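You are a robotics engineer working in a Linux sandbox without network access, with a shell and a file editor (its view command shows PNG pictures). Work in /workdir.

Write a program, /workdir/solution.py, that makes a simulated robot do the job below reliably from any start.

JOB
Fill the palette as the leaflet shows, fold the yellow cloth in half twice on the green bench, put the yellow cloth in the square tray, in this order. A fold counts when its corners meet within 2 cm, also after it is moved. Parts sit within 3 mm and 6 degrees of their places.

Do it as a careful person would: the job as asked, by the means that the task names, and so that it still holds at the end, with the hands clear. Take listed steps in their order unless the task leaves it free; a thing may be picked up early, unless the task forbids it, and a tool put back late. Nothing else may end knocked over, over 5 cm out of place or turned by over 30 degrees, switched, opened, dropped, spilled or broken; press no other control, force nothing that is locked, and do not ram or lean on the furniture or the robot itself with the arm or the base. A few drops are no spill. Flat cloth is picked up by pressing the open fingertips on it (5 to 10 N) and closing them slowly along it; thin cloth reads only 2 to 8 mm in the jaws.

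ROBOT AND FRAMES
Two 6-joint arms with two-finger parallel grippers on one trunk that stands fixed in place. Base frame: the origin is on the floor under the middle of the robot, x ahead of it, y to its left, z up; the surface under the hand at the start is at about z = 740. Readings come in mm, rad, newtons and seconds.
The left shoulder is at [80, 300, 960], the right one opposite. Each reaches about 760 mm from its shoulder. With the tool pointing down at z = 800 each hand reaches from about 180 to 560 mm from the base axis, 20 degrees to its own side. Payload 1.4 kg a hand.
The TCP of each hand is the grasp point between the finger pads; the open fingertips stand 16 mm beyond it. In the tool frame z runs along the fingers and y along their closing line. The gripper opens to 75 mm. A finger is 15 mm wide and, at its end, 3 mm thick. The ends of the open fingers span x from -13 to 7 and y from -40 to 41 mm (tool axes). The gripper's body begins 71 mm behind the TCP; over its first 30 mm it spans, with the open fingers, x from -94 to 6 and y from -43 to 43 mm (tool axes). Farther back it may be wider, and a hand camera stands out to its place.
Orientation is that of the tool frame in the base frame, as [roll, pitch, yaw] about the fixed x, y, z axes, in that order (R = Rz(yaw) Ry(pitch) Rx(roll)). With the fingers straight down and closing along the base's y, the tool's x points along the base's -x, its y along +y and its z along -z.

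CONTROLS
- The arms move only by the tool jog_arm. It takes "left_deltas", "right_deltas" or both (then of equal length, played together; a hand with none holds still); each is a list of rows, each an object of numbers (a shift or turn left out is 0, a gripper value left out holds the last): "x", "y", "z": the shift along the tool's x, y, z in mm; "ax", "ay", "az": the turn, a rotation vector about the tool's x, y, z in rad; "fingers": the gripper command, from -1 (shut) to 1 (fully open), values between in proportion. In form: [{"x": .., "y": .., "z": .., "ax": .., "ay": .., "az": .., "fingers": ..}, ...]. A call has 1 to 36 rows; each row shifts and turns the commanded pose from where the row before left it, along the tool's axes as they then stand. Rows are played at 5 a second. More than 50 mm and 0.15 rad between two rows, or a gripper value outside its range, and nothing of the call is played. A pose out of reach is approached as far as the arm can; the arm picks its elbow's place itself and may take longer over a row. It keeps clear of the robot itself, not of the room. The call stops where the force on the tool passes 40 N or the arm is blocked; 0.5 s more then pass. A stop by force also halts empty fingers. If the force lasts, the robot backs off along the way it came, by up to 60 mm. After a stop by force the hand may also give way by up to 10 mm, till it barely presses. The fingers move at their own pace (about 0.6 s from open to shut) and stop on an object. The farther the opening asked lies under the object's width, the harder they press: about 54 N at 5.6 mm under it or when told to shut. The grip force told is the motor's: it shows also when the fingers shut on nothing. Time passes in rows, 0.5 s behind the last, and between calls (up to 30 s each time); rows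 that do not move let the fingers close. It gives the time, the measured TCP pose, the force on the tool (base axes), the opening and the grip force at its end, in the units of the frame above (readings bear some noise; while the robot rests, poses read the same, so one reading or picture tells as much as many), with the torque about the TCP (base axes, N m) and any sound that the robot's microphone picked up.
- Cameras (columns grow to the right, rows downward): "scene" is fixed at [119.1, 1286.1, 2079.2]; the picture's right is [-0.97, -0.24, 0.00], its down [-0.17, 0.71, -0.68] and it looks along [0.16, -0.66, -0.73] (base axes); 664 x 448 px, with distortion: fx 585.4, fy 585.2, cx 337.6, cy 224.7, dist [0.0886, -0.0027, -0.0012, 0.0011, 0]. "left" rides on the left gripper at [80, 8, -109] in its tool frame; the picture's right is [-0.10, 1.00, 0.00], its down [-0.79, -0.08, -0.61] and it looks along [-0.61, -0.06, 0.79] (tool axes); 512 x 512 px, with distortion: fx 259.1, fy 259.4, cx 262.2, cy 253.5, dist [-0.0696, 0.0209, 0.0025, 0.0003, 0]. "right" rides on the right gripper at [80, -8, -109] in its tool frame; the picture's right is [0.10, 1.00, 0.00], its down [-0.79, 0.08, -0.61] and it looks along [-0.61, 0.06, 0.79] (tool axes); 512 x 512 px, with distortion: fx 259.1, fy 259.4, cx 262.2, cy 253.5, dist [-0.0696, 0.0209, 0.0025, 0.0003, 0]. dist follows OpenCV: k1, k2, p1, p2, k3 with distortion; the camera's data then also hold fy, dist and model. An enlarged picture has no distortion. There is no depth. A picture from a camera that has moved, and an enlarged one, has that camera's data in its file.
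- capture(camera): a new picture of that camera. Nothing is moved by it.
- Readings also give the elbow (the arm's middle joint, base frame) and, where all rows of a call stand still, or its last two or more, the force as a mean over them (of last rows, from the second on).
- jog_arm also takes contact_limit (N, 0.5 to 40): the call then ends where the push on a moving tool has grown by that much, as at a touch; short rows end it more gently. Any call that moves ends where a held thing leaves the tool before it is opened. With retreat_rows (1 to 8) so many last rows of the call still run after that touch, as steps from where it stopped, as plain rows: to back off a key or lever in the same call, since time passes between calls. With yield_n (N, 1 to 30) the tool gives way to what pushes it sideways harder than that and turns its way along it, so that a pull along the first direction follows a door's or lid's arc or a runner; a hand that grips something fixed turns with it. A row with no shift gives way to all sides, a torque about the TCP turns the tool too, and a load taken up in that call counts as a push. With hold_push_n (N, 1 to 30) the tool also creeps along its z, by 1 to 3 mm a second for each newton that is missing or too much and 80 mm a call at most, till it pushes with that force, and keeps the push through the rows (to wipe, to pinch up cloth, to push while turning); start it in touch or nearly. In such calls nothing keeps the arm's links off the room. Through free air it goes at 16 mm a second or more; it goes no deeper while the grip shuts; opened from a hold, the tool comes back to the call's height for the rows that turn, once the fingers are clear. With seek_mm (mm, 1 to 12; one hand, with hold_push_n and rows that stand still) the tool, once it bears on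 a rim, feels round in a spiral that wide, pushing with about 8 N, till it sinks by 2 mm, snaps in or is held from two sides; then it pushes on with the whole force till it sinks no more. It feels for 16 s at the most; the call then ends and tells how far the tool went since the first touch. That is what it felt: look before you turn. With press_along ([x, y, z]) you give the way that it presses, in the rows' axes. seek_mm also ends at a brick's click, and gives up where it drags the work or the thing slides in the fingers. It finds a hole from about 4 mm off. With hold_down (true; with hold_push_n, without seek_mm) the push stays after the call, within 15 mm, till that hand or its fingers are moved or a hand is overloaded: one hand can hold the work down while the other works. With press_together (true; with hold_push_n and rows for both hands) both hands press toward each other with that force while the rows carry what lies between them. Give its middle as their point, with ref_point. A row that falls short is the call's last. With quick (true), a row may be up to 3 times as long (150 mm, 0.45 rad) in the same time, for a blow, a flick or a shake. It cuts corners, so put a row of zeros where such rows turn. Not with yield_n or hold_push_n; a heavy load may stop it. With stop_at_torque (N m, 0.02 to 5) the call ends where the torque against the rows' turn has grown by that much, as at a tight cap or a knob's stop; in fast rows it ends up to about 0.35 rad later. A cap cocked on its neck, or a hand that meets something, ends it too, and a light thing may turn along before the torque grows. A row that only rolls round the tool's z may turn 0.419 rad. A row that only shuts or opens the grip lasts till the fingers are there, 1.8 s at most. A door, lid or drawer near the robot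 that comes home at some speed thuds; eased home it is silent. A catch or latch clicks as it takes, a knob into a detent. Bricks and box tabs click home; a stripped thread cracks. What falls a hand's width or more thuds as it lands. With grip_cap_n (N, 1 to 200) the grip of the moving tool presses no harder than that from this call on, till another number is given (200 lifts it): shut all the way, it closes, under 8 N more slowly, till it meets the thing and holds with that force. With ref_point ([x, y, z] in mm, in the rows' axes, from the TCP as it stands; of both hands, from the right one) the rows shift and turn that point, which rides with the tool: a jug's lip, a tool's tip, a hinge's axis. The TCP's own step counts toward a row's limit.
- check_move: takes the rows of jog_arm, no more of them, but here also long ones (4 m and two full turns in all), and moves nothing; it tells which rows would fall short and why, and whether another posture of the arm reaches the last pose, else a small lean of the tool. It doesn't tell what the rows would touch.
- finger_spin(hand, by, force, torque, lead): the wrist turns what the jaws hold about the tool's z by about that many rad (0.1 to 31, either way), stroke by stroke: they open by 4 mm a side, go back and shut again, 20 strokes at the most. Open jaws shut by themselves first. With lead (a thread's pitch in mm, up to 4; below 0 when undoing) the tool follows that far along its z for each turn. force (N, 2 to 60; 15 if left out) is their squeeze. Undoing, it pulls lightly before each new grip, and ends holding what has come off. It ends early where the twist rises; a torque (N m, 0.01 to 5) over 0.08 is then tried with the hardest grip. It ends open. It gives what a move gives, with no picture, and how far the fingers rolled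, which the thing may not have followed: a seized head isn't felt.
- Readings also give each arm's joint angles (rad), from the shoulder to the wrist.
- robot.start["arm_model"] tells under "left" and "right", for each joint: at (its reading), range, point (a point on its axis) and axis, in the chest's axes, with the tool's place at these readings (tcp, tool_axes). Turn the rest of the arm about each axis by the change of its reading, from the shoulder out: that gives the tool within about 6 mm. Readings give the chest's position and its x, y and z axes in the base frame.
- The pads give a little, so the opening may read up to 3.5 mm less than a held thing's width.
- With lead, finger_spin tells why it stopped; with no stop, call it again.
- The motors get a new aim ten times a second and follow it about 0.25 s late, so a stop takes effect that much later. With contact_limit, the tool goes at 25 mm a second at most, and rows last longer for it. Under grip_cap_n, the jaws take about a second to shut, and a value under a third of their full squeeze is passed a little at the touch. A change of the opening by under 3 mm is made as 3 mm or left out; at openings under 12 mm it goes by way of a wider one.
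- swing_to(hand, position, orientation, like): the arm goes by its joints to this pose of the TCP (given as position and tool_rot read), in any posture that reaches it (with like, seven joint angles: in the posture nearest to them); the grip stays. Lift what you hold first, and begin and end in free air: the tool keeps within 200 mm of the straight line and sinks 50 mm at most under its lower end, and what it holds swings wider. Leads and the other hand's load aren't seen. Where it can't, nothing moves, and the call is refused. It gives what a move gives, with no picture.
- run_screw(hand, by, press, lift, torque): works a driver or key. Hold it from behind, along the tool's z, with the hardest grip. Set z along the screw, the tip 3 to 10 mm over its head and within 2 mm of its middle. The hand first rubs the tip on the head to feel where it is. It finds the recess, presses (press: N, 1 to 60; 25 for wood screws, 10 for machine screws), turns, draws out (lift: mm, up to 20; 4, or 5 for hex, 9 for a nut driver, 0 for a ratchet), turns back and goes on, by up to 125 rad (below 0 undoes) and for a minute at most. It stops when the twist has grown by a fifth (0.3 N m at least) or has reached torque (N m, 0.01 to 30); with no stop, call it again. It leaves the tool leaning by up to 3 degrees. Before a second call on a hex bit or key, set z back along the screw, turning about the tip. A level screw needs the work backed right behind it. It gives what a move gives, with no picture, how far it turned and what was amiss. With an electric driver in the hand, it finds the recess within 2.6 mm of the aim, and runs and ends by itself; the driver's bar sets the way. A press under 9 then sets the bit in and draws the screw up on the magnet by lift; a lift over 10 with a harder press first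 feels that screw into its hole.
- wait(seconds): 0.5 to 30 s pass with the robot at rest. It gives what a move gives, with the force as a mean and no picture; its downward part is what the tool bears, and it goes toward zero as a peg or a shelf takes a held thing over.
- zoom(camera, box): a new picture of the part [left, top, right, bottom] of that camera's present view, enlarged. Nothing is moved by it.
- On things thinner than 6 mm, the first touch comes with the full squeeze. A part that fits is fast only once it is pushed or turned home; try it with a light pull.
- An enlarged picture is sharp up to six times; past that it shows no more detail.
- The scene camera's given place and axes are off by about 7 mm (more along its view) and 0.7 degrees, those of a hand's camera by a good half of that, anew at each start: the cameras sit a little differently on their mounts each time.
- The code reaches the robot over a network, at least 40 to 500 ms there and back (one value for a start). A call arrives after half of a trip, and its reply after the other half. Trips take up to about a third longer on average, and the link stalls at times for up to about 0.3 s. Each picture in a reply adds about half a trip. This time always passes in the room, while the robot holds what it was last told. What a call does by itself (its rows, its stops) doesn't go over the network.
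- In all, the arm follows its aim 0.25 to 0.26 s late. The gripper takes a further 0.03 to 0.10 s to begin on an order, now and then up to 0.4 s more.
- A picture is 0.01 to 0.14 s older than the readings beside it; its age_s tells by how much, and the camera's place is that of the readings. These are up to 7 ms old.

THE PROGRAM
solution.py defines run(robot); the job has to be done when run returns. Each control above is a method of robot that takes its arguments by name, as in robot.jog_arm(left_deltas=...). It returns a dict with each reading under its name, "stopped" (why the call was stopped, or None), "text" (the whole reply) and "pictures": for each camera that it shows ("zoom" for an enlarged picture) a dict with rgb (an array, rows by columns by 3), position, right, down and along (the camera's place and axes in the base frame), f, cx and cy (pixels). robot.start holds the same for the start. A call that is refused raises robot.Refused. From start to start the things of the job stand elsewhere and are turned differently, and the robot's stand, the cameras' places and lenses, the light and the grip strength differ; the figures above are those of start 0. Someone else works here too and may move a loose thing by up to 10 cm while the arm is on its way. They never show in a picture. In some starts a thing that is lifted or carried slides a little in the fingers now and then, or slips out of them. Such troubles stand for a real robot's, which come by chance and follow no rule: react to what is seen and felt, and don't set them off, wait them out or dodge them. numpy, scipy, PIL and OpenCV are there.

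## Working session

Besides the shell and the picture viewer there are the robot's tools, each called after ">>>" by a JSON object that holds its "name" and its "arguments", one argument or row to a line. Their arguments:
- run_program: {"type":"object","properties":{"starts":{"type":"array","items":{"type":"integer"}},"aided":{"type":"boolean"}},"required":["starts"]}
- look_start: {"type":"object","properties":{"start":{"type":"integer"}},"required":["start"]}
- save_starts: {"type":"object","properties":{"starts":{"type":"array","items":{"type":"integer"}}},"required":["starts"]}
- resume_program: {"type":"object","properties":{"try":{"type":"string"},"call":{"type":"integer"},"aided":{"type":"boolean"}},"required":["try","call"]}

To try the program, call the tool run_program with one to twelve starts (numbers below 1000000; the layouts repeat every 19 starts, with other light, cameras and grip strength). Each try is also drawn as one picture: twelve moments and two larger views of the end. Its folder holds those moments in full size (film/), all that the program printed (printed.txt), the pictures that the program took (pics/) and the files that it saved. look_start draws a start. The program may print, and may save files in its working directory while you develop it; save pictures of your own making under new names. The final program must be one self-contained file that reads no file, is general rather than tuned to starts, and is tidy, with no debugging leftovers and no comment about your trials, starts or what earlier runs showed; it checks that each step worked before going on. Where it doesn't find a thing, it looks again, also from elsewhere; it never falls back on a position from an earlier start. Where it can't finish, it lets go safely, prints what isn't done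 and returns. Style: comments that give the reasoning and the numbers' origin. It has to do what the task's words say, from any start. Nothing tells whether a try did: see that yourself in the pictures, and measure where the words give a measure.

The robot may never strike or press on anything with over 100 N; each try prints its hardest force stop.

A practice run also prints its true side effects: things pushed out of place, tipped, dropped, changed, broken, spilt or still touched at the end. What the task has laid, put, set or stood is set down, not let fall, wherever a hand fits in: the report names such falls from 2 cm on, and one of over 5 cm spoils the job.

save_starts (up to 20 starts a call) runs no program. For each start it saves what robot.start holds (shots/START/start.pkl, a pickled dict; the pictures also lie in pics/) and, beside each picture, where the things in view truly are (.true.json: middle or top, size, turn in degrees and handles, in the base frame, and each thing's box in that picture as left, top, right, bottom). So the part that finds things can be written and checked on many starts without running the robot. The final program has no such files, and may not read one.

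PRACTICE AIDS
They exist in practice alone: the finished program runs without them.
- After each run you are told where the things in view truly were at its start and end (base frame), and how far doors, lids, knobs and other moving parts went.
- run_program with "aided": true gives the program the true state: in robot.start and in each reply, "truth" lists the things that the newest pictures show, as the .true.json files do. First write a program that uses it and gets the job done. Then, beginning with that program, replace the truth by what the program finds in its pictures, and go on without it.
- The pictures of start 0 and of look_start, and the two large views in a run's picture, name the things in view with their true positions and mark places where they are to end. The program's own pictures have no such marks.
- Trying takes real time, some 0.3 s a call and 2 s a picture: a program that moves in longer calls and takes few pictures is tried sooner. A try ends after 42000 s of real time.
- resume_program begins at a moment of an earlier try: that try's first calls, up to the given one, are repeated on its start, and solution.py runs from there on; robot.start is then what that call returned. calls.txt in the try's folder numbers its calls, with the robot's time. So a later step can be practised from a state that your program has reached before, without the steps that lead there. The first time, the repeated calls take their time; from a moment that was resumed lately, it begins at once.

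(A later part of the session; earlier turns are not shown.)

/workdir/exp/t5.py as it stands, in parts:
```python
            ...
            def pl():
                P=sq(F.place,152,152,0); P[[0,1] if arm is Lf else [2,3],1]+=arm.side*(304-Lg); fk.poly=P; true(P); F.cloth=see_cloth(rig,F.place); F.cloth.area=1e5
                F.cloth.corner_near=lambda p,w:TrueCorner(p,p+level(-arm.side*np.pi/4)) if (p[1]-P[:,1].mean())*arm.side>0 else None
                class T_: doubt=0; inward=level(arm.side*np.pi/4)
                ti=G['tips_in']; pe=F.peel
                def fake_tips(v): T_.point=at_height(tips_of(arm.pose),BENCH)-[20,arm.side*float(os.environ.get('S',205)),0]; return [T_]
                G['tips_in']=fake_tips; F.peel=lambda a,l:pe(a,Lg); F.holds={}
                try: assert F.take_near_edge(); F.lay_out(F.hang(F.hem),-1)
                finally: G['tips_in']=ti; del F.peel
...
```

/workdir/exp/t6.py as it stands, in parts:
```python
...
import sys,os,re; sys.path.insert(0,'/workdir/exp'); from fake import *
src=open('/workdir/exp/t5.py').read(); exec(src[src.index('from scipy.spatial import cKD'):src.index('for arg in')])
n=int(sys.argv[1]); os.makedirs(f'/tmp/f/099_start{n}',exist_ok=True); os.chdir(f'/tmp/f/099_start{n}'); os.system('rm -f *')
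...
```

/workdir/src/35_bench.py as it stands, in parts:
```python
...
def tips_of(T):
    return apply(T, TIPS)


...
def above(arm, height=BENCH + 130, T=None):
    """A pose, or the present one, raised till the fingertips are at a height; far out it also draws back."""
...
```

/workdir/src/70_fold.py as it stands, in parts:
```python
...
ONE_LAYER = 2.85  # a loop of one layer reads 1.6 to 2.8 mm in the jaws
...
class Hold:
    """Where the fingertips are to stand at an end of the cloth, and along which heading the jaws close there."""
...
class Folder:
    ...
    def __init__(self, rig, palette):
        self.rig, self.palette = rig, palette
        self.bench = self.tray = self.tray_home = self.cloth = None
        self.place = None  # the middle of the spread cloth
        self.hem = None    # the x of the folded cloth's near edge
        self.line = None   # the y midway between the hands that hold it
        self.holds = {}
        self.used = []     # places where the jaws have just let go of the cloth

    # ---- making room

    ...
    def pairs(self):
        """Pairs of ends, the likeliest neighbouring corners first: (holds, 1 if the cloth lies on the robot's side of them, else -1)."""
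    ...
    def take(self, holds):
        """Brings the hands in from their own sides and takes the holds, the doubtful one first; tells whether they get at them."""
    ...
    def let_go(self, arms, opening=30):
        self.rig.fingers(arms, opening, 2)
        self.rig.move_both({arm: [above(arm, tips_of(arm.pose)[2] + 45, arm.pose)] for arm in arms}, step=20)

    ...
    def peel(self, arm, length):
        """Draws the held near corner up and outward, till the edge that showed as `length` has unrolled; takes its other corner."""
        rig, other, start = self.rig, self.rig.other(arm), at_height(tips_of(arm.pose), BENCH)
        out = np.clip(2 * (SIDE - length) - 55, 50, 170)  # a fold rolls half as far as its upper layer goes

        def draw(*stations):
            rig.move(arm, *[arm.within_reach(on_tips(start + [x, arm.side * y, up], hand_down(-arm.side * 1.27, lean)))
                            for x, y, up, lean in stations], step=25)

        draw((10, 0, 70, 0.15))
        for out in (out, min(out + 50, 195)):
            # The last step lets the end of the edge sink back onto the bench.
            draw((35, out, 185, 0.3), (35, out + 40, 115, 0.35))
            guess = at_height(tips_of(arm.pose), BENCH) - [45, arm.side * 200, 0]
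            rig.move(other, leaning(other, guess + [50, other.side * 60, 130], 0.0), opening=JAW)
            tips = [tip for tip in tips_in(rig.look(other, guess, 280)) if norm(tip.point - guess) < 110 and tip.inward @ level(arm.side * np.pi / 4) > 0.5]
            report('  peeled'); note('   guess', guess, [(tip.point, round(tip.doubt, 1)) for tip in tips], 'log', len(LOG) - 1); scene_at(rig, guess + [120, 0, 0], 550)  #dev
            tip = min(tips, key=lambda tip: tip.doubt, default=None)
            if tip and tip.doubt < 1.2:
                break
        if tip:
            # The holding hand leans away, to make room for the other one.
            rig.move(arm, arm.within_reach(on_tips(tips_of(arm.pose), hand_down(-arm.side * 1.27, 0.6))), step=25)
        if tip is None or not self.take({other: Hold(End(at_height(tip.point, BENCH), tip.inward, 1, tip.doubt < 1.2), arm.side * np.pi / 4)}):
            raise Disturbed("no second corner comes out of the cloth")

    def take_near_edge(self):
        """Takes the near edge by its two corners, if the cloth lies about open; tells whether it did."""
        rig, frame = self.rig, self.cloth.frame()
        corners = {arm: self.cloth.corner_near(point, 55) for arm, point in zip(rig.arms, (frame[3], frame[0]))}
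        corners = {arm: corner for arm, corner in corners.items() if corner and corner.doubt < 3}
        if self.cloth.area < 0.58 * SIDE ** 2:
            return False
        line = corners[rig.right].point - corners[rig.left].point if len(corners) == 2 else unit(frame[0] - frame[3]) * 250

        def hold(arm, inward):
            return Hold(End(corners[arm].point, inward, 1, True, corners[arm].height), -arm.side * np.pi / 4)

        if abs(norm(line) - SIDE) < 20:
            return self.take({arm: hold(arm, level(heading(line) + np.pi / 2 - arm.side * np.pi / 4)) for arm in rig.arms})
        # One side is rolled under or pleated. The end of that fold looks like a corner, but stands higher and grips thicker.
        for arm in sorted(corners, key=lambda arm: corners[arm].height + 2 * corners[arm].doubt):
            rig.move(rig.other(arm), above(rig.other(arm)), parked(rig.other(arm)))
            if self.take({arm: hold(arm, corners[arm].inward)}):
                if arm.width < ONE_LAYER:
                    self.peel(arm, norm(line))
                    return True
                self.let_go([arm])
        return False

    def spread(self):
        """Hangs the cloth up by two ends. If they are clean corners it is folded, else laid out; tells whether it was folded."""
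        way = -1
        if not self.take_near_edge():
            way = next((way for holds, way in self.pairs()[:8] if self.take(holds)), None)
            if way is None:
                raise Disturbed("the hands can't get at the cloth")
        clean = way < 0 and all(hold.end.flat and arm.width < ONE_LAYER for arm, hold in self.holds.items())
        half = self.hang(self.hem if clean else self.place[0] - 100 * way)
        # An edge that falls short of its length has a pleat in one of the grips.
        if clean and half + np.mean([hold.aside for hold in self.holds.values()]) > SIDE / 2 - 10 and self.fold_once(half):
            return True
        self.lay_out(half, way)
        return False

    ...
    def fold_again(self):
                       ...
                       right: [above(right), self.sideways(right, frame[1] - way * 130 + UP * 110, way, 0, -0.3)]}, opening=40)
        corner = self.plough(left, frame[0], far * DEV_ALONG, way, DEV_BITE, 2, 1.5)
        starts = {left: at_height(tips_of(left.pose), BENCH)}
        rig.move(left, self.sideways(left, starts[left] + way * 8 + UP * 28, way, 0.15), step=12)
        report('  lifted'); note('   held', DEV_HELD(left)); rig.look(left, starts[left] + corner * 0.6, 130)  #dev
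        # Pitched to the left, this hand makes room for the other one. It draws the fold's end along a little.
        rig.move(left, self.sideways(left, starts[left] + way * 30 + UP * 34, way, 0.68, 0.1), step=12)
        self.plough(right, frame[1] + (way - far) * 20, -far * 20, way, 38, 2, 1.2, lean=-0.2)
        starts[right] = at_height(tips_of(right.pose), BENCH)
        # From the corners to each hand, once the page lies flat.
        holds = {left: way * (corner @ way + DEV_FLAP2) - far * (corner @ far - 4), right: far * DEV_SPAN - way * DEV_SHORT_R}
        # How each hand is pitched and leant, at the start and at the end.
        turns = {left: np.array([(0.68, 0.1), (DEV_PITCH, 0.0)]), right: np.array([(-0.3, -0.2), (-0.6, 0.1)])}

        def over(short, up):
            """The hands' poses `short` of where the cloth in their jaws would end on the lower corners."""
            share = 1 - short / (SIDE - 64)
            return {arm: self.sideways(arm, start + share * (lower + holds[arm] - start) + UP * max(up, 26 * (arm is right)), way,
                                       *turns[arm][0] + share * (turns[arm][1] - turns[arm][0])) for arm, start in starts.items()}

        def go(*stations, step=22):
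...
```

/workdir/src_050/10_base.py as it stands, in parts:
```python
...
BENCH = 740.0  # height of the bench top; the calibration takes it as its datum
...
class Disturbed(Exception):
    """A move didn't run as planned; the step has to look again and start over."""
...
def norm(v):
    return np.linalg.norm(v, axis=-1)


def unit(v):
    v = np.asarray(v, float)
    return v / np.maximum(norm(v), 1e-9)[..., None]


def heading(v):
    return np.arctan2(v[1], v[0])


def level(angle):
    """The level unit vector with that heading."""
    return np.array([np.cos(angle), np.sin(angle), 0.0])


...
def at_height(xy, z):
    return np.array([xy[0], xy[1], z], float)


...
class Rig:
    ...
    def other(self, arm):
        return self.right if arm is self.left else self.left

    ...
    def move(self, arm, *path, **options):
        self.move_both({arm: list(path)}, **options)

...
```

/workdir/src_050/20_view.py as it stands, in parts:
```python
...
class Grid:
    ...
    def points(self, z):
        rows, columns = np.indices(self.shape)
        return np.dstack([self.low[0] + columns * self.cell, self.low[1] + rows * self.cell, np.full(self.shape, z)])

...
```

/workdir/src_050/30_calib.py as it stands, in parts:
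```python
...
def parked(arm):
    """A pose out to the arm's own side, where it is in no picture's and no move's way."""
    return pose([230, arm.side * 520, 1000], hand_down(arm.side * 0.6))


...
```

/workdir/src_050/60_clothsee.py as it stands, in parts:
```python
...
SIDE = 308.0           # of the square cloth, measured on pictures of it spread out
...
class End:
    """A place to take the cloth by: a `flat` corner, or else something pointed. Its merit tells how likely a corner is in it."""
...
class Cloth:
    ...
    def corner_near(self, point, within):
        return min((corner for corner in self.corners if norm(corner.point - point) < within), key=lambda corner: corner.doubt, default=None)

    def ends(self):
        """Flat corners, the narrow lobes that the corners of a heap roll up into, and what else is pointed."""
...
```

```bash
cd /workdir && python3 - <<'E'
p='src/70_fold.py'; s=open(p).read()
s=s.replace("""        starts[right] = at_height(tips_of(right.pose), BENCH)
        # From the corners to each hand""","""        starts[right] = at_height(tips_of(right.pose), BENCH) + far * 15
        # From the corners to each hand""").replace("right: np.array([(-0.3, -0.2), (-0.6, 0.1)])}","right: np.array([(-0.55, -0.2), (-0.6, 0.1)])}")
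a=s.index("    def take_near_edge(self):"); b=s.index("        clean = way < 0")
s=s[:a]+'''    def take_edge(self):
        """If the cloth lies about open, takes its near edge or else its far one by the corners; gives the way to lay it, or None."""
        rig, frame = self.rig, self.cloth.frame()
        if self.cloth.area < 0.58 * SIDE ** 2:
            return None

        def corners_at(*points):
            corners = {arm: self.cloth.corner_near(point, 55) for arm, point in zip(rig.arms, points)}
            corners = {arm: corner for arm, corner in corners.items() if corner and corner.doubt < 3}
            return corners, corners[rig.right].point - corners[rig.left].point if len(corners) == 2 else unit(points[1] - points[0]) * 250

        def hold(arm, corner, inward, way):
            return Hold(End(corner.point, inward, 1, True, corner.height), way * arm.side * np.pi / 4)

        def take_both(corners, line, way):
            return self.take({arm: hold(arm, corner, level(heading(line) - way * (np.pi / 2 - arm.side * np.pi / 4)), way) for arm, corner in corners.items()})

        (near, line), (far, far_line) = corners_at(frame[3], frame[0]), corners_at(frame[2], frame[1])
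        if abs(norm(line) - SIDE) < 20 and take_both(near, line, -1):
            return -1
        # Hung from its far corners, the cloth drops what is turned under at its near ones. The two means take turns.
        self.far_next = not self.far_next
        if self.far_next and norm(far_line) > 255 and take_both(far, far_line, 1):
            return 1
        # One side is rolled under or pleated. The end of that fold looks like a corner, but stands higher and grips thicker.
        for arm in sorted(near, key=lambda arm: near[arm].height + 2 * near[arm].doubt):
            rig.move(rig.other(arm), above(rig.other(arm)), parked(rig.other(arm)))
            if self.take({arm: hold(arm, near[arm], near[arm].inward, -1)}):
                if arm.width < ONE_LAYER:
                    self.peel(arm, norm(line))
                    return -1
                self.let_go([arm])
        return None

    def spread(self):
        """Hangs the cloth up by two ends. If they are clean corners it is folded, else laid out; tells whether it was folded."""
        way = self.take_edge() or next((way for holds, way in self.pairs()[:8] if self.take(holds)), None)
        if way is None:
            raise Disturbed("the hands can't get at the cloth")
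'''+s[b:]
s=s.replace("        self.used = []     # places where the jaws have just let go of the cloth\n","        self.used = []     # places where the jaws have just let go of the cloth\n        self.far_next = False\n")
s=s.replace("            if tip and tip.doubt < 1.2:\n                break","            # An edge that hangs out in full ends 205 to 235 mm from the hand.\n            if tip and (tip.doubt < 1.2 or norm(tip.point - tips_of(arm.pose)) > 205):\n                break")
open(p,'w').write(s)
p='exp/t5.py'; s=open(p).read()
s=s.replace("assert F.take_near_edge()","F.far_next=True; assert F.take_edge()")
open(p,'w').write(s)
E
./mk.sh exp/common.py exp/e33.py; python3 exp/t5.py 044:6 044:4:-29 2>&1 | cut -c1-160 | grep -v -e pinch -e tips -e half
cat > /tmp/h.py <<'E'
exec(open('exp/off.py').read())
for arm_side,way in ((1,1),(-1,1),(1,-1),(-1,-1)):
    line=np.array([0,-300.,0]); inward=level(heading(line)-way*(np.pi/2-arm_side*np.pi/4)); h=Hold(End(np.zeros(3),inward,1,True),way*arm_side*np.pi/4); print(arm_side,way,inward,h.along,level(h.across),h.tips)
E
python3 /tmp/h.py
```

```text
names ok
   room ok 14 {'gap': (99, 1), 'wrist': (591, 1), 'x': (314, 1)}
6 [439.  49. 740.] [ 337. -138.  745.] [ 371. -290.  745.] 193 -399 [451. 832. 862. 862. 862. 862.]
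   clear ok 30 {'gap': (99, 7), 'wrist': (580, 7), 'x': (321, 10)}
   take ok 28 {'gap': (46, 34), 'wrist': (232, 30), 'x': (361, 34)}
   lay ok 19 {'gap': (38, 36), 'wrist': (229, 36), 'x': (361, 35)}
   lay- ok 9 {'wrist': (314, 54), 'x': (238, 54)}
   peel left 250 ok 77 {'wrist': (210, 94), 'x': (246, 101), 'gap': (50, 92)}
   peel left 195 ok 79 {'wrist': (246, 139), 'x': (241, 147), 'gap': (73, 139)}
   peel right 250 ok 73 {'wrist': (204, 188), 'x': (246, 195), 'gap': (55, 186)}
   peel right 195 ok 77 {'wrist': (204, 235), 'x': (246, 242), 'gap': (54, 233)}
True
   fold1 ok 73 {'wrist': (193, 266), 'x': (221, 260), 'gap': (75, 271)}
   unfold ok 52 {'gap': (69, 328), 'wrist': (188, 324), 'x': (256, 301)}
   fold2 ok 62 {'wrist': (204, 368), 'x': (210, 362), 'gap': (8, 369)}
   pat ok 10 {'gap': (99, 384), 'wrist': (412, 384), 'x': (235, 388)}
   smooth ok 9 {'gap': (99, 391), 'wrist': (741, 391), 'x': (265, 393)}
   tray ok 75 {'gap': (10, 439), 'wrist': (213, 439), 'x': (196, 427)}
l 0.0 0.0  r 0.2 0.0  l 0.0 0.0  r 0.1 -0.15  
   intray ok 14 {'gap': (99, 442), 'wrist': (512, 449), 'x': (242, 446)}
   home ok 11 {'gap': (99, 450), 'wrist': (772, 450), 'x': (322, 455)}
   room ok 13 {'wrist': (302, 1), 'x': (296, 1), 'gap': (99, 1)}
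4 [439. -29. 740.] [ 307. -306.  745.] [ 371. -368.  745.] 163 -504 [790. 784. 817. 862. 664. 634.]
   fold2 ok 62 {'gap': (1, 37), 'wrist': (184, 36), 'x': (172, 24)}
   smooth ok 9 {'wrist': (249, 53), 'x': (265, 54), 'gap': (54, 53)}
   tray ok 76 {'wrist': (172, 89), 'x': (189, 90), 'gap': (2, 89)}
l 0.35 -0.4  r 0.2 0.0  r 0.0 -0.2  l 0.02 -0.2  
   intray ok 16 {'gap': (99, 103), 'wrist': (424, 110), 'x': (238, 107)}
   home ok 13 {'gap': (99, 111), 'wrist': (833, 111), 'x': (302, 116)}
1 1 [-0.7 -0.7  0. ] [ 0. -1.  0.] [-1. -0.  0.] [-12. -25.   0.]
-1 1 [-0.7  0.7  0. ] [0. 1. 0.] [-1.  0.  0.] [-12.  25.   0.]
1 -1 [ 0.7 -0.7  0. ] [ 0. -1.  0.] [1. 0. 0.] [ 12. -25.   0.]
-1 -1 [0.7 0.7 0. ] [0. 1. 0.] [1. 0. 0.] [12. 25.  0.]
```

```bash
cd /workdir && ls && wc -l src/*.py && cat exp/e33.py && cat exp/common.py
```

```text
__pycache__
cal
dry.sh
exp
mk.sh
pics
runs
shots
solution.py
src
src_028
src_029
src_033
src_034
src_035
src_036
src_043
src_044
src_049
src_050
start0
v
   357 src/10_base.py
   163 src/20_view.py
   246 src/30_calib.py
   228 src/35_bench.py
   225 src/40_pans.py
   319 src/45_fill.py
    49 src/50_tray.py
   188 src/60_clothsee.py
   591 src/70_fold.py
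  2366 total
ORDER=[19,6,9,7,2,10,4,21,25,14,26,28]; N=ORDER.index(START) if START in ORDER else int(os.environ.get('N',0))
DEV_BITE=36; DEV_ALONG=[32,38][N%2]; DEV_FLAP2=2; DEV_H2=14; DEV_PITCH=0.8; DEV_ROOM=float(os.environ.get('ROOM',0.8)); DEV_LEAN_R=float(os.environ.get('LR',0.15)); DEV_LEAN_L=float(os.environ.get('LL',-0.1)); DEV_YAW_L=float(os.environ.get('YL',-0.3)); DEV_PAT=4
DEV_RIGHT_FIRST=N%3==0 if 'RF' not in os.environ else int(os.environ['RF']); DEV_SPAN=128; DEV_SHORT_R=48; DEV_RISE=[8,16][N//2%2]; DEV_BITE4=44; DEV_SITE4=30
DEV_WAY=[[(0.03,36),(0.12,52)],[(0.5,55)],[(0.85,48)],[(0.94,40),(1,26)]]
def main(rig,pal):
    LIMIT[:]=[rig.robot.time+800,3,time.time()-T0+1800]; F=Folder(rig,pal); L,R=rig.arms; I=lambda D:np.round(D).astype(int).tolist(); now=lambda:('call',rig.robot.calls,round(time.time()-T0))
    TAG[0]='room'; F.make_room(); mid=F.bench.grid.points(BENCH)[F.bench.cloth].mean(0); dev_clear(F)
    if not spread_and_fold(F,mid,5): print('not flat'); return
    TAG[0]='check1'; rig.move_both({a:[above(a,BENCH+80)] for a in rig.arms})
    for a,(i,j) in zip(rig.arms,((0,1),(3,2))):
        inspect(F,a,F.corners[a],level(np.pi-a.side*np.pi/4)); C=own()[IDX]
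        if norm(C[i]-C[j])>14:
            F.smooth(a,F.corners[a],level(np.pi-a.side*np.pi/4)); report('PAT1'); inspect(F,a,F.corners[a],level(np.pi-a.side*np.pi/4))
    mid=at_height([F.hem+80,F.place[1]],BENCH); c=see(F,mid); D=report('FOLD1'); print('rounds',ROUND[0],'fold1',I(D[:2]),*now())
    if D[1]>45: return
    TAG[0]='fold2'; low=F.fold_again(); TAG[0]='stack'; inspect(F,L,low,level(0.75*np.pi)); D=report('FOLD2'); print('fold2',I(D[-1]),*now())
    if D[-1]>60: return
    F.smooth(L,low,level(0.75*np.pi)); D=report('PAT2'); inspect(F,L,low,level(0.75*np.pi)); c=see(F,low+[75,-75,0]); print('pat',I(D[-1]),c.lies_as(SIDE/2,SIDE/2),*now())
    TAG[0]='tray'; F.put_in_tray(); print('tray',I(report('TRAY')[-1]),*now())
    TAG[0]='intray'; rig.move(R,parked(R)); inspect(F,L,stack(),level(0.75*np.pi)); rig.move(L,above(L),parked(L))
    slide_tray(rig,F.bench,F.tray,F.tray_home); print('home',I(report('HOME')[-1]))
def dev_clear(F):
    "carries pans that lie in the cloth's place onto the palette"
    rig=F.rig; a=rig.left; k=0
    for n,t in list(TRUTH.items()):
        if 'paint' not in n or t['centre'][1]>F.place[1]+SIDE/2+32 or F.bench.grid.sample(F.bench.to_cloth,np.array([t['centre']]))[0]<1 or t['centre'][1]>F.palette[1,3]-112 and t['centre'][1]>F.place[1]+SIDE/2+20: continue
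        p=np.array(t['centre'],float); T=stance(F.bench,a,at_height(p,max(744,t['foot_top_z'][1]-12)),t['yaw']*DEG)
        if T is None: continue
        rig.move(a,above(a,BENCH+70),above(a,BENCH+70,T),shifted(T,UP*25),opening=42); rig.play({a:[T]},step=15); rig.fingers([a],0)
        rig.play({a:[above(a,BENCH+70),leaning(a,apply(F.palette,[-60+45*(k%3),25-50*(k//3),0])*[1,1,0]+UP*(BENCH+70),0),leaning(a,apply(F.palette,[-60+45*(k%3),25-50*(k//3),0])*[1,1,0]+UP*(BENCH+24),0)]}); rig.fingers([a],45); k+=1
    rig.move(a,above(a)); note('cleared',k)
def stack(): 
    C=own(); return at_height(C.mean(0),BENCH)
def views(F,arm,p):
    rig=F.rig
    for yaw,lean in ((0.3,0.0),(-1.3,0.35)):
        T=camera_on(arm,hand_down(yaw,lean),p,190,(0,-0.35)); T=above(arm,BENCH+60,T)
        if F.bench.allows(arm,T,BENCH+40,0.04): rig.move(arm,T,opening=JAW); rig.look(arm,p,150)
IDX=[]
_report=report
def report(tag):
    C=own()
    if tag=='  back':
        o=np.argsort(C[:,2]); h,t=sorted(o[:2],key=lambda i:-C[i,1]),sorted(o[2:],key=lambda i:-C[i,1]); IDX[:]=[h[0],t[0],t[1],h[1]]
    if not IDX or TAG[0].startswith('round'): return _report(tag)
    C=C[IDX]; t=TRUTH['yellow cloth']; D=sorted(norm(C[i]-C[j]) for i in range(4) for j in range(i)); I=lambda v:np.round(v).astype(int).tolist()
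    if D[-1]>200: note(tag,'L1',I(C[0]),'2-1',I(C[1]-C[0]),'| L4',I(C[3]),'3-4',I(C[2]-C[3]),'d',I([norm(C[1]-C[0]),norm(C[2]-C[3])]),'top',t['top_z'],'log',len(LOG))
    else: note(tag,'L1',I(C[0]),'2',I(C[1]-C[0]),'3',I(C[2]-C[0]),'4',I(C[3]-C[0]),'max',I(D[-1]),'top',t['top_z'],'log',len(LOG))
    return D
def inspect(F,arm,p,outward):
    rig=F.rig
    for lean in (0.32,0.05):
        for turn in (0,0.3,-0.3,0.6,-0.6):
            T=above(arm,BENCH+50,camera_on(arm,hand_down(heading(-outward)+turn,lean),p,190,(0,-0.35)))
            if F.bench.allows(arm,T,BENCH+40,0.04): rig.move(arm,T,opening=JAW); rig.look(arm,p,170); break
def trouble(e): note('TROUBLE',e,[(f.name,f.lineno) for f in traceback.extract_tb(e.__traceback__)][1:])
ROUND=[0]
def spread_and_fold(F,mid,rounds):
    for _ in range(rounds):
        TAG[0]='round%d'%ROUND[0]; ROUND[0]+=1
        try:
            see(F,mid); mid=F.place; F.holds={}
            if F.spread(): return True
        except Disturbed as e:
            trouble(e); F.put_down(); mid=F.cloth.middle
def DEV_HELD(arm): return apply(inverse(arm.pose),own()[IDX][2:]).round().astype(int).tolist()
def DEV_SCENE(rig,p): scene_at(rig,p+[75,-50,0],280)
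```

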